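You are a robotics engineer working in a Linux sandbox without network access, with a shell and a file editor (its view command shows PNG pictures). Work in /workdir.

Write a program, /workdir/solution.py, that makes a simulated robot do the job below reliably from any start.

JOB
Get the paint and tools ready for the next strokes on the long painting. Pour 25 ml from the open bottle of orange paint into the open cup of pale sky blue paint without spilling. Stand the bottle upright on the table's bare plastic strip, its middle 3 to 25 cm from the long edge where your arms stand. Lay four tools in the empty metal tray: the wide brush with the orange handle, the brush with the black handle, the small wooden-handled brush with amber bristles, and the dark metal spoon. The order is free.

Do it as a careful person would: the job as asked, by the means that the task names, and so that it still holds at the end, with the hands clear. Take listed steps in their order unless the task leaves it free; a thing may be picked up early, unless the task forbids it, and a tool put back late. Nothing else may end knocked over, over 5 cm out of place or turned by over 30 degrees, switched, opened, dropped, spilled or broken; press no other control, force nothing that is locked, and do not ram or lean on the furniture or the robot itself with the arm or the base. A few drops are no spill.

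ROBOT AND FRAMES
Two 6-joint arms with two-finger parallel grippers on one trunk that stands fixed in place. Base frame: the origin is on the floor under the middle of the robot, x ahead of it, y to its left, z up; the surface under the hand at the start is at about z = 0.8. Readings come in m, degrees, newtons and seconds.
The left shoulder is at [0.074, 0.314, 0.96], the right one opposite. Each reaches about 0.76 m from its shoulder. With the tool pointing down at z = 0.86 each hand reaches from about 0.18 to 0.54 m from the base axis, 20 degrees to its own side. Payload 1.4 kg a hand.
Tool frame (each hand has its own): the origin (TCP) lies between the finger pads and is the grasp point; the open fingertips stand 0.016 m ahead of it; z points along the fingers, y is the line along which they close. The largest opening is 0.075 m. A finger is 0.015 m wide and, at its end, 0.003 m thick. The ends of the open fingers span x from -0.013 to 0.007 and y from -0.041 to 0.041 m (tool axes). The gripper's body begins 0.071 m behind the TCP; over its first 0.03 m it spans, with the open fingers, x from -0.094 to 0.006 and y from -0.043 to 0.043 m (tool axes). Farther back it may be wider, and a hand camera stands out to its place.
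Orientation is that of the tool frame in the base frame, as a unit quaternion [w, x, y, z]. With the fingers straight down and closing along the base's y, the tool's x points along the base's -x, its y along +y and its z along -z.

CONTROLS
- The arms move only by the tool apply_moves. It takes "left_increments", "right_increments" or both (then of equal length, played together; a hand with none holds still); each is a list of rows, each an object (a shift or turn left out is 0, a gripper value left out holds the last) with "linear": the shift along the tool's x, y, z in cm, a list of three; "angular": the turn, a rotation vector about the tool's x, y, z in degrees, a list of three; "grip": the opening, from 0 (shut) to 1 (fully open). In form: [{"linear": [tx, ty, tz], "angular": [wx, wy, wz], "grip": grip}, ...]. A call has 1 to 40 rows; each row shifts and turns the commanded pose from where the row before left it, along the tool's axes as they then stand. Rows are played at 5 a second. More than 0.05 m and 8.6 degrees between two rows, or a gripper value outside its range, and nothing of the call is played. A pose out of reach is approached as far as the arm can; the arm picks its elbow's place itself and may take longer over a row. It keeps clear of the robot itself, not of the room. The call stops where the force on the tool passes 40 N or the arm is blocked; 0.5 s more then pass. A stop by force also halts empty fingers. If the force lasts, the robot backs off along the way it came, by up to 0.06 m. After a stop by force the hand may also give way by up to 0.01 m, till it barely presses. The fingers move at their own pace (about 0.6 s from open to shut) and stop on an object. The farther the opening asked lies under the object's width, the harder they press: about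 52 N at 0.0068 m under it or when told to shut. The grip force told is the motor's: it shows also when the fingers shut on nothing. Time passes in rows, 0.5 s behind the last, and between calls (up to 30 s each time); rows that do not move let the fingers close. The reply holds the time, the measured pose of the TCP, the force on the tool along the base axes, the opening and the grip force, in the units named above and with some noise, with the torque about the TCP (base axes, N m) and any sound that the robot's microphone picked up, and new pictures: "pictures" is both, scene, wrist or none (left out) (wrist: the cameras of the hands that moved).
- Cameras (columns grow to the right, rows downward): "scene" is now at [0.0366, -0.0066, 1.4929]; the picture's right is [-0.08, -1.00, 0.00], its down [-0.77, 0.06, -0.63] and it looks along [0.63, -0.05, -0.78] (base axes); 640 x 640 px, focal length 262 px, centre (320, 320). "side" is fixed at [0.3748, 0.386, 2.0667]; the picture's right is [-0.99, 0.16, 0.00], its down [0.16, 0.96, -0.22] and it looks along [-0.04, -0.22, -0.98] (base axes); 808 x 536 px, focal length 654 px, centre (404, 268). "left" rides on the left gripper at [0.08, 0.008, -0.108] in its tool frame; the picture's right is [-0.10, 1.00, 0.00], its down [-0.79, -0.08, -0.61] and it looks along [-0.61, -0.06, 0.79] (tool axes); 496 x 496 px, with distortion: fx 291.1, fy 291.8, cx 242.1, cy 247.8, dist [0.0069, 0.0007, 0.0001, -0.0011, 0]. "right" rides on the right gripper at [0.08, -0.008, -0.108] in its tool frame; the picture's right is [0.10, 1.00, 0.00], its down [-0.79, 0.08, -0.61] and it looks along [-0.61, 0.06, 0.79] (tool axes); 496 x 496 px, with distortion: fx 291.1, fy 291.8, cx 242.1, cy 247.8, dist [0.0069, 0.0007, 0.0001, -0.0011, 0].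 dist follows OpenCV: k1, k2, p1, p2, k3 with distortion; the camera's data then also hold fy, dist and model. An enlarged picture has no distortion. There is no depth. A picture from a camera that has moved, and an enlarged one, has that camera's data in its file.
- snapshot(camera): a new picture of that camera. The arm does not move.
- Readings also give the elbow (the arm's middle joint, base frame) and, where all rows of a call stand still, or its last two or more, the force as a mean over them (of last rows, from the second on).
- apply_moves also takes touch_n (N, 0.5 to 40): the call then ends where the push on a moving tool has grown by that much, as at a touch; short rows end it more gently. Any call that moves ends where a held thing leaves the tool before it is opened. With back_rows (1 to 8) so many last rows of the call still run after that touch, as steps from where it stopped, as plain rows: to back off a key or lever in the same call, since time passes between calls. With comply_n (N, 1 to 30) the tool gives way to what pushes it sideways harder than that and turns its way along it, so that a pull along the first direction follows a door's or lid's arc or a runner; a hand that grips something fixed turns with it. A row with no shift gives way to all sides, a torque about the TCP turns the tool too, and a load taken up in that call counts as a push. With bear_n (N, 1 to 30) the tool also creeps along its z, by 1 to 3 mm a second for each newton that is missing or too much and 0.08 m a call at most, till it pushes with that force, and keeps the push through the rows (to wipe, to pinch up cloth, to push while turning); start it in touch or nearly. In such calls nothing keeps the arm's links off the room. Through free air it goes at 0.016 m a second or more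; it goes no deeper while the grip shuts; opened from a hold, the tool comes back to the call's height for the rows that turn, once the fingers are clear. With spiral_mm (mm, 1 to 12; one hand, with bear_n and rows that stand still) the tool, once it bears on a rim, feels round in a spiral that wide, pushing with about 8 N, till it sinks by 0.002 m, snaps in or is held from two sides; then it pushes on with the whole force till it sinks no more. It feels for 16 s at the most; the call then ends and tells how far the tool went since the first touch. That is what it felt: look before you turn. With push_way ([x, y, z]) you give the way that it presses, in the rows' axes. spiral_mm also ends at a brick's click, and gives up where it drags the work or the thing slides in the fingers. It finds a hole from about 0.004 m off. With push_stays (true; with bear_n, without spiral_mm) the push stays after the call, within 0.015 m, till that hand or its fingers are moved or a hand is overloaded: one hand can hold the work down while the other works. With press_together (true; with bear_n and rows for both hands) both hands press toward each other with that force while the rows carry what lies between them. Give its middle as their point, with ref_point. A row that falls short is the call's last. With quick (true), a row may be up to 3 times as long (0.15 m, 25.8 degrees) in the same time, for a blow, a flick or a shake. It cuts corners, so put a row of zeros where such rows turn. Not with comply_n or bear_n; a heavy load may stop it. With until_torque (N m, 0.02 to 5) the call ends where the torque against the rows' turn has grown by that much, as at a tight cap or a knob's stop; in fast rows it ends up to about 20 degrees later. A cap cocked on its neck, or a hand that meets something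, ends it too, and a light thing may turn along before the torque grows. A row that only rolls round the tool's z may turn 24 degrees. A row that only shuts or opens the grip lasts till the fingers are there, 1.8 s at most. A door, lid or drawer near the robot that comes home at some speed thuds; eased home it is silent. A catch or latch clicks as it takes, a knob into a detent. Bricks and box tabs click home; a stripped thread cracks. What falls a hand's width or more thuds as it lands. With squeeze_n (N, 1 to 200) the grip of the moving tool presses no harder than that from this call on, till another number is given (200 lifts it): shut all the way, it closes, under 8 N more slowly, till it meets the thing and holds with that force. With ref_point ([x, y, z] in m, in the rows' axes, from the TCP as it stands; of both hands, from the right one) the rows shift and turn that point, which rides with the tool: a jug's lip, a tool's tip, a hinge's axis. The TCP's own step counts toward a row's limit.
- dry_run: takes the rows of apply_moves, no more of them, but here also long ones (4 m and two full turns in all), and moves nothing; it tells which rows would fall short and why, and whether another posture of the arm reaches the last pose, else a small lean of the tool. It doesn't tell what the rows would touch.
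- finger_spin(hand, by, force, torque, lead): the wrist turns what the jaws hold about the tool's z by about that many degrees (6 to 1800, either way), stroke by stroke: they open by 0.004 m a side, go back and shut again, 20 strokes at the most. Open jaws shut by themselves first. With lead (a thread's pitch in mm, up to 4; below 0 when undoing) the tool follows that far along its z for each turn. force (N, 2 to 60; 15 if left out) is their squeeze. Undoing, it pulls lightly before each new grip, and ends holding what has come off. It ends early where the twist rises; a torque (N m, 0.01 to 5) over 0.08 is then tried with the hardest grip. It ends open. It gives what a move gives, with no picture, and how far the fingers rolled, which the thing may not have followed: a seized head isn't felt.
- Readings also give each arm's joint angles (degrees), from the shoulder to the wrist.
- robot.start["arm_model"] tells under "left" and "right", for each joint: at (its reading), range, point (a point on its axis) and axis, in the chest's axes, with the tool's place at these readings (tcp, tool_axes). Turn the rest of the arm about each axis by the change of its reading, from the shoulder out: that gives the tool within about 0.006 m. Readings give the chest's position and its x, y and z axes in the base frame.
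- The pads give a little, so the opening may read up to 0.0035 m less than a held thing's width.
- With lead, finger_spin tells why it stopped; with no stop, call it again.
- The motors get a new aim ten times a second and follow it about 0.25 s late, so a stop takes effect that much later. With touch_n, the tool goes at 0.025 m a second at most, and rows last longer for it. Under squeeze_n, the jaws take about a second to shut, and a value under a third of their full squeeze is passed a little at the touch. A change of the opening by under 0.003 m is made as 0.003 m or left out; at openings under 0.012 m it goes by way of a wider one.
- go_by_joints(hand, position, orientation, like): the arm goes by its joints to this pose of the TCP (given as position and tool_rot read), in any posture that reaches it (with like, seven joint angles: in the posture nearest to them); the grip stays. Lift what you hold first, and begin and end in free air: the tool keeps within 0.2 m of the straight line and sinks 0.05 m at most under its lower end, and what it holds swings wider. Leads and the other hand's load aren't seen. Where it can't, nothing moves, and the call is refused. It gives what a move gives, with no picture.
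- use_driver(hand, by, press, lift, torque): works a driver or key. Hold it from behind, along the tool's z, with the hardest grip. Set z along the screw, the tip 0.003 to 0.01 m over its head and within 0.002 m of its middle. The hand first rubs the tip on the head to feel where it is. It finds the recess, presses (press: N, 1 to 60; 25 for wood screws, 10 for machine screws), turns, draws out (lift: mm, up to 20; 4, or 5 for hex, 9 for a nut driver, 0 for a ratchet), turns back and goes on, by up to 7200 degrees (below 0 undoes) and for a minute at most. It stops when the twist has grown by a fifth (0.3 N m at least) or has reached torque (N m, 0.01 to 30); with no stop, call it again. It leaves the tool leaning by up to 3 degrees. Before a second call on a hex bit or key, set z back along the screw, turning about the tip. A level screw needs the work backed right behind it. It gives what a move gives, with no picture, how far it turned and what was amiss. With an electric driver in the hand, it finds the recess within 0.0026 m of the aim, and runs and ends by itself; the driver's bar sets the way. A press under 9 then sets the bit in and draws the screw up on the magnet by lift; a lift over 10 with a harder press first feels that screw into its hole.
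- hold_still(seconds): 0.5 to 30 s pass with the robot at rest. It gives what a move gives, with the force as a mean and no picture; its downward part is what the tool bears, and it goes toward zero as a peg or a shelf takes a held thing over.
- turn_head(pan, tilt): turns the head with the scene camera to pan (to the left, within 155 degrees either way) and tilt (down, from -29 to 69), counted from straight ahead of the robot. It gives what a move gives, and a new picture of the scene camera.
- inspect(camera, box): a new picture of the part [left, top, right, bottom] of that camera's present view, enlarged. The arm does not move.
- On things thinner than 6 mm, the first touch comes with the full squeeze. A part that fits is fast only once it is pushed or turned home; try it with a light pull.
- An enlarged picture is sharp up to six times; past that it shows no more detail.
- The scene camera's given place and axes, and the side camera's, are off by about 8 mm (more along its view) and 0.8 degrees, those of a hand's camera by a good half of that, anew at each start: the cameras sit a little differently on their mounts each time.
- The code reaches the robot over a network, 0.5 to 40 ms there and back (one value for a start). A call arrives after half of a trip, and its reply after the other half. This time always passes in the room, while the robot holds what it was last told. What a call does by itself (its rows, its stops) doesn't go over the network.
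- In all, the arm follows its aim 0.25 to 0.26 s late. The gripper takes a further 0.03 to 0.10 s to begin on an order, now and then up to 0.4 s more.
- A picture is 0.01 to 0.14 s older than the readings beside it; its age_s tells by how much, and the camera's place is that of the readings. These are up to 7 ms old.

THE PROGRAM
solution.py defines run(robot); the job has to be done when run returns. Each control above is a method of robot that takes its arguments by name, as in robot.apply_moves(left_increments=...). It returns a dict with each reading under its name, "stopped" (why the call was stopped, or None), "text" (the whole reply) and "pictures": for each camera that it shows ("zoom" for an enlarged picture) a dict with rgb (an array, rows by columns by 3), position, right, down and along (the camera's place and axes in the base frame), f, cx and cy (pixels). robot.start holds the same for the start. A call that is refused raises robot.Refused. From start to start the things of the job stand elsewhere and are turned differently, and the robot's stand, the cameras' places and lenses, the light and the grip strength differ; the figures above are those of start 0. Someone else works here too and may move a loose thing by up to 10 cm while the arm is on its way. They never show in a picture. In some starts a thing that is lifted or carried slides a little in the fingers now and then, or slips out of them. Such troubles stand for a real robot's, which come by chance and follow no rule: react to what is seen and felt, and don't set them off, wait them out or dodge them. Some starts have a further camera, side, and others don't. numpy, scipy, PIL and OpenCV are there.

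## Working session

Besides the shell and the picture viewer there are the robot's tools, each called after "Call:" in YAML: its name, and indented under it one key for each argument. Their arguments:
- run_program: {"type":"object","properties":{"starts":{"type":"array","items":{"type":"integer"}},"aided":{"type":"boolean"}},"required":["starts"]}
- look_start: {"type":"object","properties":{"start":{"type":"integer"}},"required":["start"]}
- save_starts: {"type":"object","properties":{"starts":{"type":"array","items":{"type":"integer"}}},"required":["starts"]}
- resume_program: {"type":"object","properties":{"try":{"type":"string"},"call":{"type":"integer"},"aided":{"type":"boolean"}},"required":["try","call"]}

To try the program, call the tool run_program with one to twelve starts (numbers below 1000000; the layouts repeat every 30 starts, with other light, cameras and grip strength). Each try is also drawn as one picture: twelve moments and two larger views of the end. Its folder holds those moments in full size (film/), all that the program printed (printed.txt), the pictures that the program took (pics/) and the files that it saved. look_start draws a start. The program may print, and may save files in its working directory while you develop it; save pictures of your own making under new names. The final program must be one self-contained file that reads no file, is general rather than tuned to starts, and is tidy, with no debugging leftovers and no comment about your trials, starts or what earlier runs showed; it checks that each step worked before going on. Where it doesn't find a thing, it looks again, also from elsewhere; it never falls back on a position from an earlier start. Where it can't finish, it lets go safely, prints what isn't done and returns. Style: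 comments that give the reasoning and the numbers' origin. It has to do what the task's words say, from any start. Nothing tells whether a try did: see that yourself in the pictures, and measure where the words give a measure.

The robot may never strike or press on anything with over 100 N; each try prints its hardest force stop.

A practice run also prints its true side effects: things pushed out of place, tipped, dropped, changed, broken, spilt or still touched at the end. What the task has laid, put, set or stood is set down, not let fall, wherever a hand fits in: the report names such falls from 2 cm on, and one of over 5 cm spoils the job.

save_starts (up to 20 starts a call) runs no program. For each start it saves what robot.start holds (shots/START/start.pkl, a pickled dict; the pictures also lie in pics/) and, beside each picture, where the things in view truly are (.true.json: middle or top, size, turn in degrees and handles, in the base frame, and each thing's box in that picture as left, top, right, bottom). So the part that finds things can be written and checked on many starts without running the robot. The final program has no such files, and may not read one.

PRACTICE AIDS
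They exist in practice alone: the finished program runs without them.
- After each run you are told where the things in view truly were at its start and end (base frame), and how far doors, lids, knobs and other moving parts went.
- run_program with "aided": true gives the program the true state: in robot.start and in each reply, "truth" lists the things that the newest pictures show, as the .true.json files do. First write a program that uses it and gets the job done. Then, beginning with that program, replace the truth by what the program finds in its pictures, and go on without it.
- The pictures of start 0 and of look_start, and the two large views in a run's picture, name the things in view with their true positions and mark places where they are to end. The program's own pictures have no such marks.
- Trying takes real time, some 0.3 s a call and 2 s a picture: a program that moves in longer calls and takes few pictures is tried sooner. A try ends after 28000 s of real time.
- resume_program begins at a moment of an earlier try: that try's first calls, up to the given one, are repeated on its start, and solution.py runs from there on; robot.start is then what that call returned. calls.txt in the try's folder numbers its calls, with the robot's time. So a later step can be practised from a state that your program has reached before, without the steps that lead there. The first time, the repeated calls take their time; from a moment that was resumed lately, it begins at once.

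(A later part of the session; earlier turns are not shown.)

```bash
cd /workdir; cat src/d_things.py src/dd_gauge.py
```

```text
# ---------------------------------------------------------------- the things
# All sizes and colours were measured in enlarged pictures.
CELL = 0.004
XS, YS = np.arange(0.17, 0.70, CELL), np.arange(-0.62, 0.66, CELL)      # where the arms can work
STRIP_RGB = (175, 153, 137)


class Tool:
    """A flat thing.  Its axis runs from its middle to its head; the arguments are in mm.

    outline: (place, half width); parts: (where it ends, colour); levels: height of its outline at
    tail and head; holds: places to take it, first a slim one near its centre of weight; lane: its
    place across the tray, such that the gaps between the four come out even; bright: how much its
    brightness counts beside its hue.
    """

    def __init__(self, outline, parts, height, levels, holds, lane, bright=1.0):
        self.along, self.half = np.array(outline).T / 1000
        self.ends, self.colours = np.array([p[0] for p in parts]) / 1000, tones([p[1] for p in parts])
        self.height, self.holds, self.lane = height / 1000, np.array(holds) / 1000, lane / 1000
        self.weights = np.float32([bright, 1, 1])
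        points = grid(np.arange(-0.13, 0.13, 0.003), np.arange(-0.036, 0.0361, 0.0015)).reshape(-1, 2)
        look, counts = self.paint(points, 0.002)
        level = np.interp(points[counts, 0], self.along[[0, -1]], np.array(levels) / 1000)
        self.points, self.look = np.column_stack([points[counts], level]), look[counts]
        steps = np.linspace(self.along[0] + 0.006, self.along[-1] - 0.012, 14)
        self.beads = np.column_stack([steps, np.interp(steps, self.along, self.half)])

    def width(self, along):
        return 2 * np.interp(along, self.along, self.half)

    def paint(self, points, soft):
        """How it differs from the strip at these points of its own frame, and which lie within 9 mm of it."""
        a, b = points[..., 0], np.abs(points[..., 1])
        out = np.maximum(b - np.interp(a, self.along, self.half), np.abs(a) - self.along[-1])
        colour = self.colours[np.minimum(np.searchsorted(self.ends, a), len(self.ends) - 1)] - tones(STRIP_RGB)
        return colour * self.weights * np.clip(0.5 - out / soft, 0, 1)[..., None].astype(np.float32), out < 0.009


TOOLS = {
    "wide brush": Tool([(-118, 4), (-112, 10), (-100, 13), (-80, 13), (-35, 9), (-25, 11), (3, 23), (118, 25)],
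                       [(3, (225, 95, 25)), (46, (135, 105, 30)), (92, (180, 130, 65)), (118, (185, 160, 140))],
                       height=18, levels=(9, 9), holds=(-36, -60, 22), lane=21),
    "black brush": Tool([(-104, 4), (-96, 9.5), (5, 9.7), (65, 17), (104, 18)],
                        [(5, (45, 35, 30)), (65, (160, 95, 20)), (104, (135, 75, 40))],
                        height=21, levels=(12, 6), holds=(-12, -38, 18), lane=-30),
    "small brush": Tool([(-82, 4), (-75, 9), (-55, 10.3), (-10, 8), (30, 13), (82, 14)],
                        [(30, (208, 160, 115)), (55, (170, 128, 75)), (82, (170, 90, 50))],
                        height=8, levels=(4, 4), holds=(-8, -35, 20), lane=-66, bright=0.35),      # as pale as the strip
    "spoon": Tool([(-77, 2), (-62, 6.3), (-10, 3.5), (17, 2.8), (24, 12), (35, 18), (50, 19), (66, 14), (77, 4)],
                  [(17, (35, 25, 18)), (77, (50, 36, 24))],
                  height=11, levels=(1, 11), holds=(-12, -36, 6), lane=62),
}


def placed(points, pose):
    """Points (along, across, up) of a thing on the table in the base frame; pose: one or many (x, y, yaw)."""
    pose = np.asarray(pose, float)[..., None, :]
    c, s, (a, b, up) = np.cos(np.radians(pose[..., 2])), np.sin(np.radians(pose[..., 2])), np.asarray(points).T
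    x, y = pose[..., 0] + c * a - s * b, pose[..., 1] + s * a + c * b
    return np.stack([x, y, np.zeros_like(x) + TABLE + up], -1)


def likeness(view, tool, pose, scale=1.0, every=1):
    """1 where the picture shows the tool's pattern at its usual contrast, less where little of it is in sight."""
    values, seen = view.read(placed(tool.points[::every] * scale, pose))
    w = (seen / (seen.sum(-1, keepdims=True) + 1e-6))[..., None]
    a, b = (x - (w * x).sum(-2, keepdims=True) for x in (values * tool.weights, tool.look[::every]))
    agree = 2 * (w * a * b).sum((-1, -2)) / ((w * (a * a + b * b)).sum((-1, -2)) + 1e-4)
    return agree * np.minimum(1, seen.mean(-1) / 0.4)


def peaks(scores, count, apart):
    """Indices of the highest places of a map of scores."""
    scores = scores.copy()
    for _ in range(count):
        i, j = np.unravel_index(scores.argmax(), scores.shape)
        scores[max(0, i - apart):i + apart + 1, max(0, j - apart):j + apart + 1] = -np.inf
        yield i, j


def rough_places(table, paint, reach, yaws):
    """The three best (x, y, yaw) of a flat pattern: likeness() at every cell at once, by correlation."""
    layers, squares = cv2.split(table), (table**2).sum(-1)
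    offsets, scores = grid(*[np.arange(-round(reach / CELL), round(reach / CELL) + 1) * CELL] * 2), []
    for yaw in yaws:
        look, counts = paint(offsets @ rot(UP, yaw)[:2, :2], 0.007)
        look, w = (look - look[counts].mean(0)) * counts[..., None], counts.astype(np.float32)
        spread = cv2.filter2D(squares, -1, w) - (cv2.filter2D(table, -1, w)**2).sum(-1) / w.sum()
        common = sum(cv2.filter2D(layer, -1, part) for layer, part in zip(layers, cv2.split(look)))
        scores.append(2 * common / (spread + (look**2).sum()))
    which = np.argmax(scores, 0)
    return [np.array([XS[i], YS[j], yaws[which[i, j]]]) for i, j in peaks(np.max(scores, 0), 3, 8)]


def find_tool(view, table, tool, last):
    """Likely places, each as (pose, likeness); one of them is near last, where it was last known."""
    fits = [climb(lambda x: likeness(view, tool, x), guess, np.array([0.003, 0.003, 3]))
            for guess in rough_places(table * tool.weights, tool.paint, 0.13, np.arange(-180, 180, 7.5))]
    return fits if last is None else fits + [spot_tool(view, tool, last, 0.02)]


def spot_tool(view, tool, guess, reach, along=0.0):
    """The tool within reach metres of guess, and its likeness.

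    A hand's height is some mm off, so the scale is fitted too; the pose is right at the place along.
    """
    shifts = np.linspace(-reach, reach, 2 * round(reach / 0.005) + 1)
    near = guess + grid(shifts, shifts, np.arange(-12, 13, 4)).reshape(-1, 3)
    start = near[likeness(view, tool, near, every=11).argmax()]
    fit, score = climb(lambda x: likeness(view, tool, x[:3], x[3], every=2) - (x[3] - 1)**2, (*start, 1),
                       np.array([0.003, 0.003, 2, 0.03]))
    return np.array([*(fit[:2] + (fit[3] - 1) * along * heading(fit[2])[:2]), fit[2]]), score


TRAY_RIM, TRAY_FLOOR, TRAY_HEIGHT = np.array([0.1525, 0.1075]), np.array([0.133, 0.088]), 0.022


def paint_tray(points, soft):
    """The tray's walls are a darker band between its floor and the table."""
    out = (np.abs(points) - TRAY_RIM).max(-1)
    band = np.clip(0.5 + (0.008 - np.abs(out + 0.009)) / soft, 0, 1)
    return (band[..., None] * [-0.25, 0, 0]).astype(np.float32), (out > -0.034) & (out < 0.012)


def fit_tray(view, guess, reach):
    """The pose near guess at which most of the rim, a thin bright line, shows, and how much (0 to 1).

    The camera's error makes the tray look up to 7 % too large or small, so opposite sides are
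    searched for separately and then paired.
    """
    shifts, best = np.arange(-reach, reach, 0.001), (guess, 0.0)
    apart = np.abs(shifts[:, None] - shifts)
    for yaw in guess[2] + np.arange(-8, 8.1, 0.5):
        middle, score = at(guess, TABLE + TRAY_HEIGHT), 0.0
        for axis in (0, 1):
            out, along = heading(yaw + 90 * axis), heading(yaw + 90 * axis + 90)
            a, b = grid(shifts, np.linspace(-0.7, 0.7, 20) * TRAY_RIM[1 - axis]).transpose(2, 0, 1)[..., None]
            shown = []
            for side in (-1, 1):
                bright = view.read(at(guess, middle[2]) + (a + side * (TRAY_RIM[axis] - 0.002)) * out + b * along)[0][..., 0]
                ridge = bright - np.maximum(np.roll(bright, 4, 0), np.roll(bright, -4, 0))
                ridge[:4] = ridge[-4:] = 0
                shown.append(np.tanh(ridge.clip(0) / 0.08).mean(1))
            pairs = (shown[0][:, None] + shown[1]) * (apart < 0.14 * TRAY_RIM[axis])
            i, j = next(peaks(pairs, 1, 0))
            middle, score = middle + out * (shifts[i] + shifts[j]) / 2, score + pairs[i, j] / 4
        if score > best[1]:
            best = np.array([*middle[:2], yaw]), score
    return best


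def find_tray(view, last):
    """Likely places, each as (pose, how much of the rim shows); the search ends at one that is beyond doubt."""
    table = from_above(view, TABLE + 0.015)
    faint = np.tanh((table - cv2.GaussianBlur(table, (0, 0), 4)) / 0.08) * np.float32([0.15, 0, 0])      # tools would drown it
    guesses, fits = rough_places(faint, paint_tray, 0.2, np.arange(-90, 90, 5.0)), []
    if last is not None:
        guesses = [*(last + grid([0, -0.07, 0.07], [0, -0.07, 0.07], [0]).reshape(-1, 3)), *guesses]
    for guess in guesses:
        fits.append(fit_tray(view, fit_tray(view, guess, 0.055)[0], 0.024))
        if fits[-1][1] > 0.85:
            break
    return fits


def tray_stays(before, now, pose):
    """Whether a long and a short side of the rim look as they did; the arm may hide the other two."""
    shown = np.zeros((2, 2))
    for axis, side in np.ndindex(2, 2):
        out, along = heading(pose[2] + 90 * axis + 180 * side), heading(pose[2] + 90 * axis + 90)
        a, b = grid(np.arange(-0.016, 0.005, 0.001), np.linspace(-0.8, 0.8, 30)).transpose(2, 0, 1)[..., None]
        points = at(pose, TABLE + TRAY_HEIGHT) + (TRAY_RIM[axis] + a) * out + b * TRAY_RIM[1 - axis] * along
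        old, new = (np.diff(view.read(points)[0][..., 0], axis=0) for view in (before, now))
        shown[axis, side] = np.mean(2 * (old * new).sum(0) > 0.6 * (old**2 + new**2).sum(0) + 1e-3)
    return shown.max(1).min() > 0.25


class Round:
    """An upright round thing.  body: (height, radius) at the foot and top of its part of one colour,
    in mm; sign: the mix of tones that is about 1 higher on that part than beside it."""

    def __init__(self, body, sign, hue, leeway, radius, height):
        self.body, self.sign, self.hue, self.leeway = np.array(body) / 1000, np.array(sign), hue, leeway
        self.radius, self.height = radius / 1000, height / 1000

    def likeness(self, view, foot, gap, axis=UP, strip=None):
        """Contrast along its outline, both flanks and the near half of its foot; foot: one or many places."""
        (z0, r0), (z1, r1) = self.body
        t, arc = np.linspace(0.1, 1, 7), np.radians(np.linspace(-75, 75, 7))
        foot = np.asarray(foot)[..., None, :]
        toward = (view.eye - foot) @ (np.eye(3) - np.outer(axis, axis))
        far = np.linalg.norm(toward, axis=-1, keepdims=True)
        angle = np.concatenate([t * 0 + 1, t * 0 - 1, arc * 2 / np.pi])[:, None] * np.arccos(np.minimum(r0 / far, 1))
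        t = np.concatenate([t, t, arc * 0])[:, None]
        out = (toward * np.cos(angle) + np.cross(axis, toward) * np.sin(angle)) / far
        edge = foot + out * (r0 + t * (r1 - r0)) + (z0 + t * (z1 - z0)) * axis
        ray = (edge - view.eye) / np.linalg.norm(edge - view.eye, axis=-1, keepdims=True)
        out -= ray * (out * ray).sum(-1, keepdims=True)
        out *= gap / np.linalg.norm(out, axis=-1, keepdims=True)
        (inner, seen), (outer, also) = view.read(edge - out), view.read(edge + out)
        score = np.tanh((inner - outer) @ self.sign)
        if strip is not None:             # tells it from other things of its shape
            core = view.read(foot + t[:4] * z1 * axis)[0]
            off = np.median(np.linalg.norm((core - strip)[..., 1:] - self.hue, axis=-1), axis=-1, keepdims=True)
            score = score * np.clip(2 - off / self.leeway, 0, 1)
        return (score * seen * also).sum(-1) / np.maximum((seen * also).sum(-1), 0.6 * len(t))

    def fit(self, view, xy, strip=None):
        for gap in (0.004, 0.001):
            xy, _ = climb(lambda x: self.likeness(view, at(x, TABLE), gap), xy, np.full(2, gap))
        return xy, float(self.likeness(view, at(xy, TABLE), 0.003, strip=strip))

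    def find(self, view, strip):
        scores = self.likeness(view, grid(XS, YS, [TABLE])[:, :, 0], 0.004, strip=strip)
        return [self.fit(view, (XS[i], YS[j]), strip) for i, j in peaks(scores, 3, 8)]

    def spot(self, view, foot, axis, spans):
        """Its foot, axis and likeness in one picture; spans: three shifts within which to search.

        Only the axis' lean across the picture is fitted: its lean in depth hardly shows.
        """
        line, spans = foot - view.eye, np.asarray(spans)
        lengths = np.linalg.norm(spans, axis=1)
        near = grid(*[np.linspace(-1, 1, 2 * math.ceil(length / 0.004) + 1) for length in lengths]).reshape(-1, 3)
        x = (*near[self.likeness(view, foot + near @ spans, 0.004, axis).argmax()], 0)
        for gap in (0.003, 0.001):
            x, _ = climb(lambda x: self.likeness(view, foot + x[:3] @ spans, gap, rot(line, x[3]) @ axis)
                         - 0.02 * (x[:3] @ x[:3] + (x[3] / 6)**2), x, np.array([*(gap / lengths), 2]))
        foot, axis = foot + x[:3] @ spans, rot(line, x[3]) @ axis
        return foot, axis, float(self.likeness(view, foot, 0.003, axis))


BOTTLE = Round([(2, 29), (60, 29.5)], (0, 2.0, 0), hue=(1.05, 0.74), leeway=0.3, radius=30, height=158)
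CUP = Round([(2, 24.5), (60, 33)], (7, -1.5, -3), hue=(-0.39, -0.25), leeway=0.08, radius=40, height=94)


def find_edge(table):
    """The x of the table's near edge, where the dark floor ends and the bright strip begins."""
    bright = np.median(table[:, np.abs(YS - 0.08) < 0.35, 0], axis=1)
    rise = bright[3:] - bright[:-3]
    return XS[rise[XS[:-3] < 0.42].argmax()] + 1.5 * CELL


def find_cap(view, strip):
    """Likely places of the bottle's nozzle cap: a white 40 mm disc, brighter than nearly all around it."""
    level = from_above(view, TABLE + 0.022)
    bright, steps = np.ascontiguousarray(level[..., 0]), []
    for angle in range(0, 360, 24):
        inner, outer = (cv2.warpAffine(bright, np.column_stack([np.eye(2), heading(angle)[:2] * r / CELL]),
                                       bright.shape[::-1], borderMode=cv2.BORDER_REPLICATE) for r in (0.014, 0.025))
        steps.append(inner - outer)
    white = np.linalg.norm((level - strip)[..., 1:] - (-0.11, -0.09), axis=-1) < 0.08
    scores = np.percentile(steps, 25, axis=0) * white
    return [np.array([XS[i], YS[j]]) for i, j in peaks(scores, 4, 8) if scores[i, j] > 0.06]


# A fingertip's outline as its hand's camera sees it: (x, y beyond the pad, z) in the tool frame.
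TIP = np.array([(-32, 0, -20), (-19.5, 0, 0), (-7.3, 0, 15), (5.9, 1.1, 16), (5, 5.5, 0), (5, 10.2, -20)]) / 1000


def fit_mount(view, hand):
    """The camera's shift from its stated place (tool axes), by where the two dark fingers show; and how well they do."""
    sides, steps = np.array([(1, 1, 1), (1, -1, 1)])[:, None, None], np.diff(TIP, axis=0)
    edge = TIP[:-1] + np.linspace(0.1, 0.9, 5)[:, None, None] * steps + (0, hand.width / 2, 0)
    edge = (edge * sides) @ hand.R.T + hand.p
    out = np.cross((steps * sides) @ hand.R.T, edge - view.eye) * sides[..., 1:2]
    out /= np.linalg.norm(out, axis=-1, keepdims=True)

    def contrast(shift, gap):
        points = edge.reshape(-1, 3) - (shift @ hand.R.T)[..., None, :]
        inner, outer = (view.read(points + g * out.reshape(-1, 3))[0][..., 0] for g in (-gap, gap))
        return np.tanh((outer - inner) / 0.5).mean(-1)

    shifts = grid(*[np.linspace(-0.012, 0.012, 17)] * 3).reshape(-1, 3)
    return climb(lambda shift: contrast(shift, 0.0008), shifts[contrast(shifts, 0.001).argmax()], np.full(3, 0.001))


# ---------------------------------------------------------------- how much has been poured
def cup_radius(height):
    """Of the paint in the cup, measured in side views against the cup's height: 25 ml raise it by 6.5 mm."""
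    return 0.027 + 0.122 * height


class Gauge:
    """The paint's level in the cup, as the right hand's camera sees it from the side.

    That camera points some degrees off, so its turn and range are first fitted to the paint's body.
    """
    HEIGHTS = np.arange(0.045, 0.09, 0.0001)

    def __init__(self, robot, cup):
        self.robot, self.whole = robot, View(robot.snapshot(camera="right")["pictures"]["right"])
        self.foot = at(cup, TABLE) - self.whole.eye
        self.frame = rot(UP, bearing(self.foot)).T
        line = (self.foot + 0.03 * UP) / np.linalg.norm(self.foot + 0.03 * UP)
        self.axes = np.array([line, self.frame[1], np.cross(line, self.frame[1])])
        self.fit = np.zeros(4)                # roll, tilt and pan in degrees, and metres farther
        self.before, self.base, self.level = None, 0.0, 0.0

    def points(self, fit, angle, height, out=0.0):
        """On the paint's wall, or so far outside it; angle 0 is its far side."""
        r = cup_radius(height) + out
        local = np.stack(np.broadcast_arrays(r * np.cos(np.radians(angle)), r * np.sin(np.radians(angle)), height), -1)
        ray = (local @ self.frame + self.foot).reshape(-1, 3) + fit[..., None, 3:] * self.axes[0]
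        turn = turned(fit[..., :3] * (0, 1, 1) @ self.axes) @ turned(fit[..., :1] * self.axes[0])
        return (self.whole.eye + ray @ np.swapaxes(turn, -1, -2)).reshape(*fit.shape[:-1], *local.shape)

    def zoom(self, low, high):
        """A new picture of the cup between these heights."""
        points = self.points(self.fit, np.arange(0, 360, 45)[:, None], np.array([low, high]), 0.012)
        return View(self.robot.inspect(camera="right", box=self.whole.box(points.reshape(-1, 3)))["pictures"]["zoom"])

    def outline(self, view, fit, gap):
        """The tones just inside and just outside of the flanks and, in the last 12 places, the foot."""
        side, arc = np.linspace(0.005, 0.054, 24), np.linspace(130, 230, 12)
        angle, height = np.concatenate([side * 0 + 95, side * 0 - 95, arc]), np.concatenate([side, side, arc * 0])
        return [view.read(self.points(fit, angle, height - g * (height == 0), g * (height > 0)))[0] for g in (-gap, gap)]

    def search(self):
        """Finds a patch of the cup's shape and of one bluish colour; returns how sure that is (to about 1)."""
        turns = np.arange(-13, 13.1, 0.4)
        fits = grid([-3, 3], turns, turns, [0]).reshape(-1, 4)
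        inner, outer = self.outline(self.whole, fits, 0.004)
        core = self.whole.read(self.points(fits, np.tile([145, 180, 215], 4), np.repeat([0.008, 0.02, 0.032, 0.044], 3)))[0]
        colour = core.mean(1, keepdims=True)
        inside, outside, middle = (np.tanh(np.linalg.norm((x - colour) * (2, 7, 7), axis=-1)).mean(1)
                                   for x in (inner, outer, core))
        scores = (2 * outside - inside - middle) * np.clip((outer[:, -12:] - colour).mean(1) @ (0, 1, 1) / 0.4, 0, 1)
        self.fit = fits[scores.argmax()]
        return float(scores.max())

    def refine(self, view):
        def edges(fit, gap):
            inner, outer = self.outline(view, fit, gap)
            return np.tanh(np.linalg.norm((outer - inner) * (3, 5, 5), axis=-1)).mean(-1) - (fit[..., 3] / 0.15)**2

        scan = np.linspace(-1, 1, 15)
        for gap, spans in ((0.001, (8, 0.6, 0.7, 0.03)), (0.0005, (2, 0.2, 0.2, 0.015))):
            for moved in ((1, 0, 1, 1), (0, 1, 0, 0)):
                fits = self.fit + grid(*[scan * span if m else [0] for m, span in zip(moved, spans)]).reshape(-1, 4)
                self.fit = fits[edges(fits, gap).argmax()]
        self.fit, _ = climb(lambda fit: edges(fit, 0.0004), self.fit, np.array([0.3, 0.03, 0.03, 0.002]))

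    def wall(self):
        """The tones along the cup's far wall in a new picture, in rows by HEIGHTS."""
        return self.zoom(0.04, 0.11).read(self.points(self.fit, np.linspace(-55, 55, 80), self.HEIGHTS[:, None]))[0]

    def find_level(self, wall, counts, least):
        """Sets the level to the best edge among the places that count, if at least so much of it shows."""
        step = np.roll(wall, 4, 0) - np.roll(wall, -4, 0)
        step = step[..., 0] + 0.5 * np.linalg.norm(step[..., 1:], axis=-1)      # paint is brighter, or of another hue
        shown = (np.tanh(step / 0.12) * counts).mean(1)
        row = 8 + shown[8:-8].argmax()
        if shown[row] > least:
            self.level = np.median(self.HEIGHTS[row - 8 + step[row - 8:row + 9].argmax(0)])
        return shown[row] > least

    def zero(self, calm):
        """Takes the level before the pour; False if the cup or its level doesn't show."""
        if self.search() < 0.4:
            return False
        self.refine(self.zoom(-0.006, 0.1))
        self.before = self.wall()
        found = self.find_level(self.before, (self.HEIGHTS < 0.069)[:, None], 0.6)      # the cup's own ridge is at 71 mm
        self.base = self.level + 0.0007 * calm                # once it ripples, the same paint shows that much higher
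        return found

    def poured(self):
        """Millilitres since zero(), or None if the level doesn't show.  Edges in the unchanged background don't count."""
        wall, heights = self.wall(), self.HEIGHTS[:, None]
        change = wall - self.before
        change -= np.median(change[self.HEIGHTS > 0.08].reshape(-1, 3), axis=0)        # the exposure varies
        covered = np.roll(np.tanh(np.linalg.norm(change, axis=-1) / 0.08), 4, 0)
        near = (heights > max(self.level - 0.002, self.base - 0.0015)) & (heights < self.level + 0.004)
        if not self.find_level(wall, near * np.where(heights < self.base, 1, covered), 0.3):
            return None
        return 1e6 * math.pi * cup_radius((self.base + self.level) / 2)**2 * (self.level - self.base)


class Swing:
    """How far the held bottle has turned between the fingers, by the width of its lower part in that hand's picture."""
    OUTS = np.arange(0.012, 0.055, 0.0002)

    def __init__(self, robot, foot, axis, held_at):
        self.robot, self.lever = robot, held_at - 0.03
        view = self.view()
        toward = (view.eye - foot) @ (np.eye(3) - np.outer(axis, axis))
        self.far = np.linalg.norm(toward)
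        side, height, out = grid([-1, 1], np.linspace(0.014, 0.046, 17), self.OUTS).transpose(3, 0, 1, 2)[..., None]
        self.pixels = view.pixel(foot + height * axis + side * out * np.cross(axis, toward) / self.far)
        self.first = self.distance(view)

    def view(self):
        return View(self.robot.snapshot(camera="left")["pictures"]["left"])

    def distance(self, view):
        """Its wall is a paler margin outside the paint: the edge that counts has paint 7 mm inside it and none beyond."""
        red = read_at(view.tones, self.pixels)[0][..., 1]
        paint, inner, outer, beyond = (np.roll(red, -steps, -1)[..., 35:-35] for steps in (-35, -4, 4, 35))
        edge = np.tanh((inner - outer) / 0.2) + np.tanh((paint - outer) / 0.7) - np.tanh((outer - beyond).clip(0) / 0.3)
        half = self.OUTS[35 + edge.argmax(-1)].mean(0)
        clear = np.median(edge.max(-1), axis=1).min() > 1.1 and np.median(np.abs(half - np.median(half))) < 0.0015
        return BOTTLE.radius * math.hypot(1, self.far / np.median(half)) if clear else math.nan

    def degrees(self):
        """Its foot's turn away from the camera since the first picture, to about 2 degrees; nan if it doesn't show."""
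        return math.degrees((self.distance(self.view()) - self.first) / self.lever)
```

```bash
cd /workdir; cat src/e_plan.py src/f_bench.py
```

```text
# ---------------------------------------------------------------- keeping clear of things
# A finger's sections, measured in pictures of the hand: (z, least x, thickness) in the tool frame.
FINGER = [(0.016, -0.010, 0.003), (0.0, -0.022, 0.008), (-0.020, -0.040, 0.014),
          (-0.040, -0.056, 0.022), (-0.055, -0.080, 0.033), (-0.062, -0.097, 0.037)]


def finger_points(opening, side):
    return np.array([(x, side * (opening / 2 + y), z) for z, least, thick in FINGER
                     for x in np.linspace(least, 0.007, 4) for y in (0, thick)])


def hand_points(opening):
    """Points on the fingers, the body, the motor and the camera, in the tool frame."""
    body = grid(np.linspace(-0.094, 0.006, 4), np.linspace(-1, 1, 5) * (opening / 2 + 0.037), [-0.071, -0.1])
    motor = [np.array([-0.044, 0, z]) + 0.035 * heading(a) for z in (-0.13, -0.17, -0.21) for a in range(0, 360, 45)]
    camera = grid([0.04, 0.075, 0.106], [-0.025, 0.025], [-0.095, -0.13])
    return np.vstack([finger_points(opening, 1), finger_points(opening, -1), body.reshape(-1, 3), motor, camera.reshape(-1, 3)])


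def gaps(points, posts):
    """Distance from the points to each post.  A post is an upright cylinder: (x, y, radius, top)."""
    aside = np.hypot(points[:, None, 0] - posts[:, 0], points[:, None, 1] - posts[:, 1]) - posts[:, 2]
    above = points[:, None, 2] - posts[:, 3]
    return np.where((aside > 0) & (above > 0), np.hypot(aside, above), np.maximum(aside, above)).min(0)


def tool_posts(tool, pose):
    centres = placed(np.outer(tool.beads[:, 0], [1, 0, 0]), pose)
    return np.column_stack([centres[:, :2], tool.beads[:, 1], centres[:, 2] + tool.height])


def tray_posts(pose):
    rim = grid(np.linspace(-1, 1, 21), np.linspace(-1, 1, 15), [0]).reshape(-1, 3)
    rim = placed(rim[np.abs(rim).max(1) == 1] * [*(TRAY_RIM - 0.008), 0], pose)
    return np.column_stack([rim[:, :2], np.tile([0.008, TABLE + TRAY_HEIGHT], (len(rim), 1))])


def joint_path(corners_q, side, step, turn):
    """Poses along straight joint moves, at most step metres and turn degrees apart."""
    poses = []
    for q0, q1 in zip(corners_q, corners_q[1:]):
        probe = [pose_for(q0 + (q1 - q0) * t, side) for t in np.linspace(0, 1, 5)]
        need = max(max(np.linalg.norm(b[0] - a[0]) / step, np.linalg.norm(turn_of(b[1] @ a[1].T)) / turn)
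                   for a, b in zip(probe, probe[1:]))
        n = math.ceil(4 * need - 1e-6)
        poses += [pose_for(q0 + (q1 - q0) * k / n, side) for k in range(1, n + 1)]
    return poses


def nearest_joints(p, R, side):
    """Joints for (p, R); where it is out of reach, for a pose a little nearer or leaning more."""
    inward = heading(bearing(arm_base(side) - p))
    q = next(q for q in (joints_for(p + back * inward, R, side) for back in np.arange(0, 0.4, 0.004)) if q is not None)
    return np.clip(q, LOW + 3, HIGH - 3)


def route(start, end, side, points, posts, step, turn):
    """The lowest way from start to end that keeps the points (tool frame) clear of the posts and the table.

    Returns its poses and the metres of clearance that it lacks.
    """
    def clearances(pose):
        world = points @ pose[1].T + pose[0]
        return np.append(gaps(world, posts), world[:, 2].min() - TABLE)

    # 3 cm covers the errors of the head camera and the arm; next to the ends, no nearer than they are.
    wanted = np.minimum(0.03, np.minimum(clearances(start), clearances(end)) - 0.003)
    options = []
    for height in (0.0, 0.89, 0.93, 0.97, 1.01, 1.06, 1.11):
        for back in (0.0, 0.07, 0.14):
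            ends = [nearest_joints(*pose, side) for pose in (start, end)]
            over = []
            for p, R in (start, end):
                out = at(p - arm_base(side), 0)
                inward = out * min(back, max(0, np.linalg.norm(out) - 0.24)) / np.linalg.norm(out)
                over.append(nearest_joints(at(p, max(p[2], height)) - inward, R, side))
            poses = joint_path([ends[0], *over, ends[1]], side, step, turn)[:-1] + [end]
            lack = max(0.0, max((wanted - clearances(pose)).max() for pose in poses))
            if lack == 0:
                return poses, lack
            options.append((poses, lack))
    return min(options, key=lambda option: option[1])


# ---------------------------------------------------------------- how to take a tool and where to lay it
# along: where on the tool; flip: the hand's yaw against the tool's; lean and roll: the hand's tilt
# along and about the tool's axis.
Hold = namedtuple("Hold", "hand along flip lean roll")
ToolPlan = namedtuple("ToolPlan", "merit clearance hold")


def opening_for(tool, hold):
    return min(OPEN, tool.width(hold.along) + 0.028)      # 14 mm a side: twice the error left after two looks


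def grasp_pose(pose, hold):
    """The fingertips on the table, either side of the tool at pose."""
    R, roll = tool_axes(pose[2] + hold.flip, hold.lean), rot(heading(pose[2]), hold.roll)
    back = 0.007 * math.sin(math.radians(max(hold.lean, 0))) * UP - 0.016 * R[:, 2] * [0.5, 0.5, 1]
    return placed([(hold.along, 0, 0.004)], pose)[0] + roll @ (back - 0.004 * UP), roll @ R


def slots(tool, tray, neighbours):
    """Places on the tray's floor as (merit, (x, y, yaw)): its own lane, with even gaps to what lies there."""
    # The spoon's lane is on the side of the left arm, the only one that reaches the spoon.
    yaw = tray[2] + (0 if heading(tray[2] + 90) @ (arm_base(1) - at(tray, 0)) > 0 else 180)
    spare = TRAY_FLOOR[0] - tool.along[-1] - 0.016
    options = []
    for turn in (0, 180):
        for along in np.unique(np.linspace(-1, 1, 5) * max(spare, 0)):
            for across in np.arange(-0.076, 0.077, 0.004):
                slot = np.array([*placed([(along, across, 0)], (*tray[:2], yaw))[0, :2], yaw + turn])
                gap = TRAY_FLOOR[1] - abs(across) - tool.half.max()
                if len(neighbours):
                    own = tool_posts(tool, slot)
                    between = np.linalg.norm(own[:, None, :2] - neighbours[:, :2], axis=-1) - own[:, 2:3] - neighbours[:, 2]
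                    gap = min(gap, between.min())
                if TRAY_FLOOR[1] - abs(across) > tool.half.max():
                    options.append((300 * min(gap, 0.008) + 60 * min(gap, 0.016) - 90 * abs(across - tool.lane), slot))
    return sorted(options, key=lambda option: -option[0])


def plan_laying(hold, places):
    """The best (merit, slot, hold) to lay a held tool with, or None; rolling it about its axis buys reach."""
    best = None
    for worth, slot in places:
        if best is not None and worth + 0.15 * 18 < best[0]:
            break
        for more in (0, -10, 10, -20, 20):
            rolled = hold._replace(roll=hold.roll + more)
            ease = hold.hand.comfort(*grasp_pose(slot, rolled), 0.05)
            merit = worth + 0.15 * min(ease, 18) - 0.05 * abs(more) - 0.02 * abs(rolled.roll)
            if ease >= 6 and abs(rolled.roll) <= 20 and (best is None or merit > best[0]):
                best = (merit, slot, rolled)
    return best


def plan_tool(hands, tool, pose, places, posts):
    """The best ToolPlan, or None if no hand can both take the tool and lay it in one of the places."""
    grasps = []
    # At 40 degrees of lean the hand's camera would touch the tools.
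    for hold in map(Hold._make, itertools.product(hands, tool.holds, (0, 180), range(-10, 31, 10), (0, -12, 12))):
        p, R = grasp_pose(pose, hold)
        ease = hold.hand.comfort(p, R, 0.05)
        if ease >= 6:
            points = hand_points(opening_for(tool, hold)) @ R.T + p
            clear = min(gaps(points + rise * UP, posts).min() for rise in (0, 0.04, 0.08))
            if clear < -0.003:                # more than the fingers can nudge aside
                continue
            merit = 400 * min(clear, 0.008) + 100 * min(clear, 0.02) + 0.15 * min(ease, 18)
            merit -= 0.03 * abs(hold.lean - 12) + 0.1 * abs(hold.roll) + 2.5 * (hold.along != tool.holds[0])
            grasps.append(ToolPlan(merit, clear, hold))
    best = None
    for grasp in sorted(grasps, key=lambda grasp: -grasp.merit) if places else ():
        if best is not None and grasp.merit + places[0][0] + 0.15 * 18 < best.merit:
            break
        laying = plan_laying(grasp.hold, places)
        if laying is not None and (best is None or grasp.merit + laying[0] > best.merit):
            best = grasp._replace(merit=grasp.merit + laying[0])
    return best


# ---------------------------------------------------------------- how to take, tip and stand the bottle
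HOLD = 0.085                              # up the bottle: lower, the hand's camera would meet the table
BACKS = (0.10, 0.045, 0.0)                # how far short of the hold the hand stops to look
RIGHT_EYE = np.array([0.08, -0.008, -0.108])      # the right hand's camera in its tool frame (task text)
NECK = 0.018                              # radius of the bottle's mouth


def holding_pose(foot, yaw, lean, back=0.0):
    """The fingers round the upright bottle; or so far back, with its foot in the camera's view."""
    depth = np.interp(lean, (55, 69), (-0.002, 0.002))      # deeper, the hand's body would meet the neck
    return foot + (HOLD + 0.15 * back) * UP + (depth - back) * heading(yaw), tool_axes(yaw, lean - 80 * back)


def bottle_points(lean):
    """Points on the held bottle, in the tool frame."""
    p, R = holding_pose(np.zeros(3), 0, lean)
    rings = [(0, 0.03), (0.045, 0.03), (0.09, 0.03), (0.135, 0.03), (BOTTLE.height, NECK)]
    return (np.array([z * UP + r * heading(a) for z, r in rings for a in range(0, 360, 45)]) - p) @ R


def plan_hold(hand, xy, posts, leans=(69, 62, 55)):
    """The best way to the bottle at xy: (merit, clearance, yaw, lean).

    Over 69 degrees of lean the camera meets the table, under 55 the hand meets the bottle's neck.
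    """
    points, options = hand_points(OPEN), []
    for swing in range(-60, 61, 10):
        yaw = bearing(at(xy, 0) - arm_base(hand.side)) + swing
        for lean in leans:
            poses = [holding_pose(at(xy, TABLE), yaw, lean, back) for back in BACKS]
            ease = min(hand.comfort(p, R, 0.04) for p, R in poses)
            if ease > 1:
                clear = min(gaps(points @ R.T + p, posts).min() for p, R in poses)
                merit = 400 * min(clear, 0.012) + 80 * min(clear, 0.035) + 0.4 * min(ease, 8) - 0.02 * abs(swing)
                options.append((merit + 0.1 * lean, clear, yaw, lean))
    return max(options, default=None)


def plan_stand(hand, edge, bare, posts, lean):
    """Where to stand the bottle, as (xy, yaw): on bare strip, well inside the 3 to 25 cm that are asked for."""
    options = []
    for xy in grid(edge + np.arange(0.08, 0.191, 0.0183), np.arange(-0.08, 0.47, 0.025)).reshape(-1, 2):
        room = gaps(at(xy, TABLE)[None], posts).min() - BOTTLE.radius
        plan = plan_hold(hand, xy, posts, [lean]) if room > 0.02 else None
        if plan is not None:
            merit = plan[0] + 100 * min(room, 0.05) - 25 * abs(xy[0] - edge - 0.14) + 15 * bare(xy)
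            options.append((merit, xy, plan[2]))
    return max(options, key=lambda option: option[0])[1:] if options else None


def lip_place(cup, way, tilt):
    """Where the lip is to be, with the bottle's body 22 mm clear of the rim.

    Slow paint creeps some 20 mm back under the neck before it falls, so the lip goes a little past the middle.
    """
    over = np.interp(tilt, (40, 60, 70, 80), (0.12, 0.072, 0.057, 0.046))
    return at(cup, TABLE + CUP.height + over) + 0.005 * heading(way)


def pouring_pose(cup, lean, way, twist, tilt):
    """The hand with the bottle tipped toward the heading way; twist: the hand's yaw against that heading."""
    p, R = holding_pose(-BOTTLE.height * UP - NECK * heading(way), way + twist, lean)
    tip = rot(heading(way + 90), tilt)
    return lip_place(cup, way, tilt) + tip @ p, tip @ R


def plan_pour(hand, cup, lean, posts):
    """The best (way, twist).  Tipped across the head camera's view, the bottle's foot and the cup's foot show."""
    points, options = np.vstack([hand_points(0.06), bottle_points(lean)]), []
    across = bearing(cup) - 110
    for way in across + np.arange(-40, 41, 10):
        for twist in range(0, 46, 5):
            poses = [pouring_pose(cup, lean, way, twist, tilt) for tilt in (40, 55, 70, 88)]
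            ease = min(hand.comfort(p, R, 0.02) for p, R in poses)
            if ease > 4:
                clear = min(gaps(points @ R.T + p, posts).min() for p, R in poses)
                merit = 300 * min(clear, 0.02) + 0.2 * min(ease, 20) - 0.04 * abs(way - across) - 0.04 * abs(twist - 20)
                options.append((merit, way, twist))
    return max(options)[1:] if options else None


def watching_poses(hand, cup, posts):
    """Poses of the right hand, best first, from which its camera sees the paint beyond the fingertips.

    The camera looks down by 5 degrees: the paint's far edge then stands clear, and its height hardly
    depends on the camera's.
    """
    options = []
    for swing, far in itertools.product((0, -12, 12, -24, 24), (0.36, 0.32, 0.40, 0.28)):
        yaw = bearing(at(cup, 0) - arm_base(hand.side)) + swing
        R = tool_axes(yaw, 61)
        p = at(cup, TABLE + 0.068) - far * rot(heading(yaw + 90), 5) @ heading(yaw) - R @ RIGHT_EYE
        ease = hand.comfort(p, R, 0.04)
        if ease > 3 and gaps(hand_points(OPEN) @ R.T + p, posts).min() > 0.02:
            options.append((0.3 * min(ease, 10) - 30 * abs(far - 0.35) - 0.08 * abs(swing), swing, (p, R)))
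    options.sort(key=lambda option: -option[0])
    return [next(pose for _, other, pose in options if other == swing)
            for swing in dict.fromkeys(option[1] for option in options)]


# ---------------------------------------------------------------- what is where, and the arms' ways over it
HEAD_POSES = ((5, 58), (25, 50), (-15, 65))      # pan and tilt; the first has the whole strip in view
ROUND = {"bottle": BOTTLE, "cup": CUP}


def usual_tone(table):
    """That of the bare strip, which covers this band of x wherever the robot stands."""
    return np.median(table[(XS > 0.33) & (XS < 0.48)].reshape(-1, 3), axis=0)


class Bench:
    def __init__(self, robot):
        self.robot = robot
        self.hands = self.left, self.right = Hand(robot, "left"), Hand(robot, "right")
        self.place = {}                       # name: (x, y) or (x, y, yaw), where it was last seen or put
        self.unseen = []                      # what the last survey didn't find
        self.set_down = set()                 # what a hand has set down and hasn't taken up since
        self.offsets = [np.zeros(2)]          # all that the hands have measured
        self.whole = self.view = self.table = self.strip = self.edge = None

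    def turn_head(self, pan, tilt):
        self.whole = View(self.robot.turn_head(pan=pan, tilt=tilt)["pictures"]["scene"])

    def zoom(self, points):
        """The part of the head camera's view that holds these points."""
        return View(self.robot.inspect(camera="scene", box=self.whole.box(points))["pictures"]["zoom"])

    def head_view(self):
        return Mosaic([self.zoom(corners((XS[0], y0, TABLE), (0.66, y1, TABLE)))
                       for y0, y1 in ((-0.2, 0.22), (0.19, 0.62), (-0.6, -0.17))])

    def hand_view(self, hand):
        """A hand's picture without its own fingers and body; the clearest sight of the fingers sets the camera's place."""
        view = View(self.robot.snapshot(camera=hand.name)["pictures"][hand.name])
        hand.mount = max(hand.mount, fit_mount(view, hand), key=lambda fit: fit[1])
        view.eye += hand.R @ hand.mount[0]
        for part in (finger_points(hand.width, 1), finger_points(hand.width, -1),
                     corners((-0.09, -0.07, -0.058), (0.006, 0.07, -0.075))):
            view.hide(part @ hand.R.T + hand.p)
        return view

    def other_views(self):
        """With the head turned other ways, then from each hand at two places over the table."""
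        for pan, tilt in HEAD_POSES[1:]:
            self.turn_head(pan, tilt)
            view = self.head_view()
            self.turn_head(*HEAD_POSES[0])
            yield view
        for hand, y in itertools.product(self.hands, (0.14, 0.4)):
            p = np.array([self.edge + 0.08, y * hand.side, 1.02])
            self.travel(hand, p, tool_axes(0, 15), opening=OPEN)
            view = self.hand_view(hand)
            self.park(hand)
            yield view

    def locate(self, view, names):
        """Looks for the named things in one view; returns those that it doesn't find.

        The things themselves score about 0.8 or more, look-alikes up to 0.69.  Less will do where a
        thing was last known to be, since neighbours in the tray spoil its outline.
        """
        table, unseen = from_above(view, TABLE + 0.008), []
        for name in names:
            last = self.place.get(name)
            if name in TOOLS:
                fits = find_tool(view, table, TOOLS[name], last)
            else:
                fits = find_tray(view, last) if name == "tray" else ROUND[name].find(view, usual_tone(table))
            scores = [score + 0.15 * (last is not None and math.dist(pose[:2], last[:2]) < 0.03) for pose, score in fits]
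            if max(scores) > 0.72:
                self.place[name] = fits[np.argmax(scores)][0]
            else:
                unseen.append(name)
        return unseen

    def survey(self, names):
        """Finds the table's edge and the named things, with both arms parked."""
        view = self.view = self.head_view()
        self.table = from_above(view, TABLE + 0.008)
        self.strip, self.edge = usual_tone(self.table), find_edge(self.table)
        self.unseen = self.locate(view, names)
        others = self.posts(but=["cap"])
        for xy in find_cap(view, self.strip):
            if gaps(at(xy, TABLE)[None], others).min() > 0.035 and not self.in_tray(xy):
                self.place["cap"] = xy
                break
        if self.unseen:
            for view in self.other_views():
                self.unseen = self.locate(view, self.unseen)
                if not self.unseen:
                    break

    def confirm(self, name, seen, score):
        """Checks a hand's first sight of a thing against the head camera's.

        The cameras and arms put up to 35 mm between the two, much the same each time.  A new offset
        may as well mean that the thing has been moved, so it only counts once it is seen again.
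        """
        offset = seen[:2] - self.place[name][:2]
        if score < 0.62 or np.linalg.norm(offset) > 0.055:
            raise Setback(f"the {name} isn't where it was")
        self.offsets.append(offset)
        if np.linalg.norm(self.offsets[:-1] - offset, axis=1).min() > 0.02:
            raise Setback(f"the {name} needs a second look")

    def take_up(self, name):
        del self.place[name]
        self.set_down.discard(name)

    def put_down(self, name, pose):
        self.place[name] = pose
        self.set_down.add(name)

    def bare(self, xy):
        """How much of the table within 5 cm of xy looks like the strip (0 to 1)."""
        patch = self.table[np.abs(XS - xy[0]) < 0.05][:, np.abs(YS - xy[1]) < 0.05].reshape(-1, 3)
        even = np.abs(patch[:, 0] - np.median(patch[:, 0])) < 0.12
        return float((even & (np.linalg.norm((patch - self.strip)[:, 1:], axis=1) < 0.15)).mean())

    def in_tray(self, points, inset=0.0):
        if "tray" not in self.place:
            return False
        tray = self.place["tray"]
        local = (np.atleast_2d(points)[:, :2] - tray[:2]) @ rot(UP, tray[2])[:2, :2]
        return bool((np.abs(local) < TRAY_RIM - inset).all())

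    def posts(self, but=()):
        """All that stands or lies on the table, as posts; first the painting and the paints behind the strip."""
        posts = [[[0.95, y, 0.27, 0.92] for y in np.arange(-0.3, 0.5, 0.1)]]
        sizes = {"bottle": (BOTTLE.radius, BOTTLE.height), "cup": (CUP.radius, CUP.height), "cap": (0.021, 0.057)}
        for name, pose in self.place.items():
            if name in but:
                continue
            if name in sizes:
                posts.append([[*pose, sizes[name][0], TABLE + sizes[name][1]]])
            else:
                posts.append(tray_posts(pose) if name == "tray" else tool_posts(TOOLS[name], pose))
        return np.vstack(posts)

    def travel(self, hand, p, R, load=None, **options):
        """To a pose by the lowest clear way; load: points of a held thing in the tool frame."""
        points, pace = hand_points(max(hand.width, options.get("opening", 0))), (0.035, 6.5)
        if load is not None:
            points, pace = np.vstack([points, load]), (0.02, 4.0)
        poses, lack = route(hand.goal, (p, R), hand.side, points, self.posts() + (*hand.offset[:2], 0, 0), *pace)
        if lack > 0.012:
            raise Setback(f"no clear way for the {hand.name} hand")
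        hand.play(poses, **options)

    def park(self, hand):
        """Beside the table, out of the head camera's way; higher than the bottle."""
        yaw = 70 * hand.side
        p, R = at(arm_base(hand.side) + 0.24 * heading(yaw), 1.0), tool_axes(yaw, 15)
        for _ in range(3):
            if math.dist(hand.goal[0], p) < 0.005:
                return
            try:
                hand.back_out()
                self.travel(hand, p, R)
            except Setback as setback:
                print(setback)
                hand.way_out = at(hand.p, max(hand.p[2], 1.0)), None
```

```bash
cd /workdir; cat src/g_tools.py src/i_run.py
```

```text
# ---------------------------------------------------------------- laying a tool
def lies_in_tray(bench, name):
    """Both its ends are seen inside the tray's rim."""
    ends = np.outer(TOOLS[name].along[[0, -1]], [1, 0, 0])
    return name in bench.place and name not in bench.unseen and bench.in_tray(placed(ends, bench.place[name]), 0.006)


def tray_places(bench, name):
    lying = [tool_posts(TOOLS[other], bench.place[other]) for other in TOOLS if other != name and other in bench.place]
    lying = [post for posts in lying for post in posts if bench.in_tray(post)]
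    return slots(TOOLS[name], bench.place["tray"], np.array(lying))


def halfway_places(bench, name):
    """Free places on the strip, where the other hand can take a tool over; nearer the tray is better."""
    tool, posts, options = TOOLS[name], bench.posts(but=[name]), []
    for slot in grid(bench.edge + np.array([0.12, 0.16]), np.arange(-0.3, 0.31, 0.03), np.arange(0, 360, 45)).reshape(-1, 3):
        room = gaps(placed(np.outer(tool.beads[:, 0], [1, 0, 0]), slot), posts).min() - tool.half.max()
        if room > 0.015 and not bench.in_tray(slot):
            options.append((100 * min(room, 0.03) - 20 * math.dist(slot[:2], bench.place["tray"][:2]) - 20 * abs(slot[1]), slot))
    return sorted(options, key=lambda option: -option[0])


class ToolStep:
    """Takes one tool and lays it in one of the places that the function places gives."""

    def __init__(self, bench, name, hold, places):
        self.bench, self.name, self.hold, self.places = bench, name, hold, places
        self.tool, self.hand, self.origin = TOOLS[name], hold.hand, bench.place[name]
        self.least = 0.3 * min(self.tool.width(hold.along), self.tool.height)      # shut farther, the fingers are empty
        self.load = None                      # points of the held tool in the tool frame

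    def run(self):
        self.take()
        try:
            self.put(*self.carry())
        except Setback:
            if self.holding():                # better back on the table than left in the hand
                self.hand.back_out()
                self.hover(self.origin, self.hold)
                self.put(self.origin, self.hold)
            raise

    def holding(self):
        return self.load is not None and self.hand.width > self.least

    def look(self, pose, reach):
        self.hand.settle(0.004)
        return spot_tool(self.bench.hand_view(self.hand), self.tool, pose, reach, self.hold.along)

    def take(self):
        bench, hand, tool, hold = self.bench, self.hand, self.tool, self.hold
        # The first look allows for the head camera's error, the second for what the way down adds.
        pose = self.origin + at(hand.offset, 0)
        p, R = grasp_pose(pose, hold._replace(lean=max(hold.lean, 18)))
        bench.travel(hand, p + 0.085 * UP, R, opening=OPEN)
        pose, score = self.look(pose, 0.06)
        bench.confirm(self.name, pose, score)
        hand.offset, hand.way_out = at(pose - self.origin, 0), hand.goal
        if plan_laying(hold, self.places(bench, self.name)) is None:
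            raise Setback(f"the {hand.name} hand wouldn't reach far enough with the {self.name}")
        p, R = grasp_pose(pose, hold)
        hand.move(p + 0.035 * UP, R, opening=opening_for(tool, hold))
        pose, score = self.look(pose, 0.02)
        if score < 0.62:
            raise Setback(f"the {self.name} isn't where it was")
        p, R = grasp_pose(pose, hold)
        hand.move(p + 0.035 * UP, R)
        hand.settle()
        hand.way_out = p + 0.06 * UP, R
        hand.touch_down(p[2])
        hand.grip(0, squeeze_n=200)
        if not self.least < hand.width < tool.width(hold.along) + 0.014:
            hand.grip(opening_for(tool, hold))
            raise Setback(f"the fingers didn't close on the {self.name}")
        outline = [(a, b * half, up) for a, half in tool.beads for b in (-1, 1) for up in (0, tool.height)]
        hand.offset, self.load = at(pose - self.origin, 0), (placed(outline, pose) - p) @ R
        bench.take_up(self.name)
        hand.back_out()

    def hover(self, pose, hold):
        p, R = grasp_pose(pose, hold)
        self.bench.travel(self.hand, p + self.hand.offset + 0.05 * UP, R, self.load)
        self.hand.settle()

    def carry(self):
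        """Over its place, once the tray is seen to be there still; returns that place and the hold."""
        bench = self.bench
        for _ in range(3):
            laying = plan_laying(self.hold, self.places(bench, self.name))
            if laying is None:
                break
            self.hover(*laying[1:])
            tray = bench.place["tray"]
            if tray_stays(bench.view, bench.zoom(corners((*(tray[:2] - 0.2), TABLE), (*(tray[:2] + 0.2), TABLE))), tray):
                return laying[1:]
            self.hover(self.origin, self.hold)
            bench.view = bench.head_view()
            if "tray" in bench.locate(bench.view, ["tray", *(name for name in TOOLS if name in bench.place)]):
                break
        raise Setback("the tray isn't to be reached or seen")

    def put(self, pose, hold):
        hand = self.hand
        if not self.holding():
            raise Setback(f"the {self.name} has slipped out")
        hand.way_out = hand.goal
        hand.move(hand.goal[0] - 0.01 * UP)
        hand.touch_down(grasp_pose(pose, hold)[0][2])
        hand.grip(hand.width + 0.016)         # no wider, for the neighbours' sake
        self.load = None
        self.bench.put_down(self.name, pose)
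        hand.back_out()


# ---------------------------------------------------------------- the job
TRIES = 6                                 # for each tool and for the bottle


def undone(bench, bottle):
    names = [name for name in TOOLS if not lies_in_tray(bench, name)]
    return names + ["bottle"] * (not (bottle.enough() and bottle_stands(bench)))


def next_step(bench, bottle, tries):
    """(name, step), both None if nothing more can be done.

    Tools come first, the roomiest one first: each makes room for the rest.  What has only fallen
    into its place is taken up again and set down.
    """
    names = [name for name in (*TOOLS, "bottle") if name in undone(bench, bottle) or name not in bench.set_down]
    names = [name for name in names if name not in bench.unseen and tries[name] < TRIES]
    for places in (tray_places, halfway_places):
        plans = {name: plan_tool(bench.hands, TOOLS[name], bench.place[name], places(bench, name), bench.posts(but=[name]))
                 for name in names if name in TOOLS and "tray" not in bench.unseen
                 and (places is tray_places or not lies_in_tray(bench, name))}
        name = max((name for name in plans if plans[name] is not None), default=None,
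                   key=lambda name: (-tries[name], min(plans[name].clearance, 0.012)))
        if "bottle" in names and (name is None or plans[name].clearance < 0.008 and tries["bottle"] == 0):
            return "bottle", bottle
        if name is not None:
            return name, ToolStep(bench, name, plans[name].hold, places)
    return None, None


def run(robot):
    bench = Bench(robot)
    bottle, tries = BottleStep(bench), Counter()
    bench.turn_head(*HEAD_POSES[0])
    for hand in bench.hands:
        bench.hand_view(hand)                 # over the bright strip, its fingers show best
        hand.way_out = at(hand.p, 1.0), tool_axes(bearing(-hand.R[:, 0]), 15)      # nothing is known yet: over the tallest thing
    while True:
        for hand in bench.hands:
            bench.park(hand)
        try:
            # The pour changes the colour by which the cup is known.
            bench.survey(["tray", "bottle", *TOOLS] + ["cup"] * (not bottle.enough()))
        except Setback as setback:
            print(setback)
        name, step = next_step(bench, bottle, tries)
        if step is None:
            break
        tries[name] += 1
        try:
            step.run()
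        except Setback as setback:
            print(setback)
        if step.holding():
            print(f"The {name} stays in the hand: it couldn't be set down.")
            break
    print(f"Poured {bottle.poured:.1f} ml.")
    for name in undone(bench, bottle):
        if name in TOOLS:
            print(f"Not done: the {name} isn't in the tray.")
        else:
            print("Not done: the bottle isn't seen standing on the strip." if bottle.enough() else "Not done: the pour.")
```

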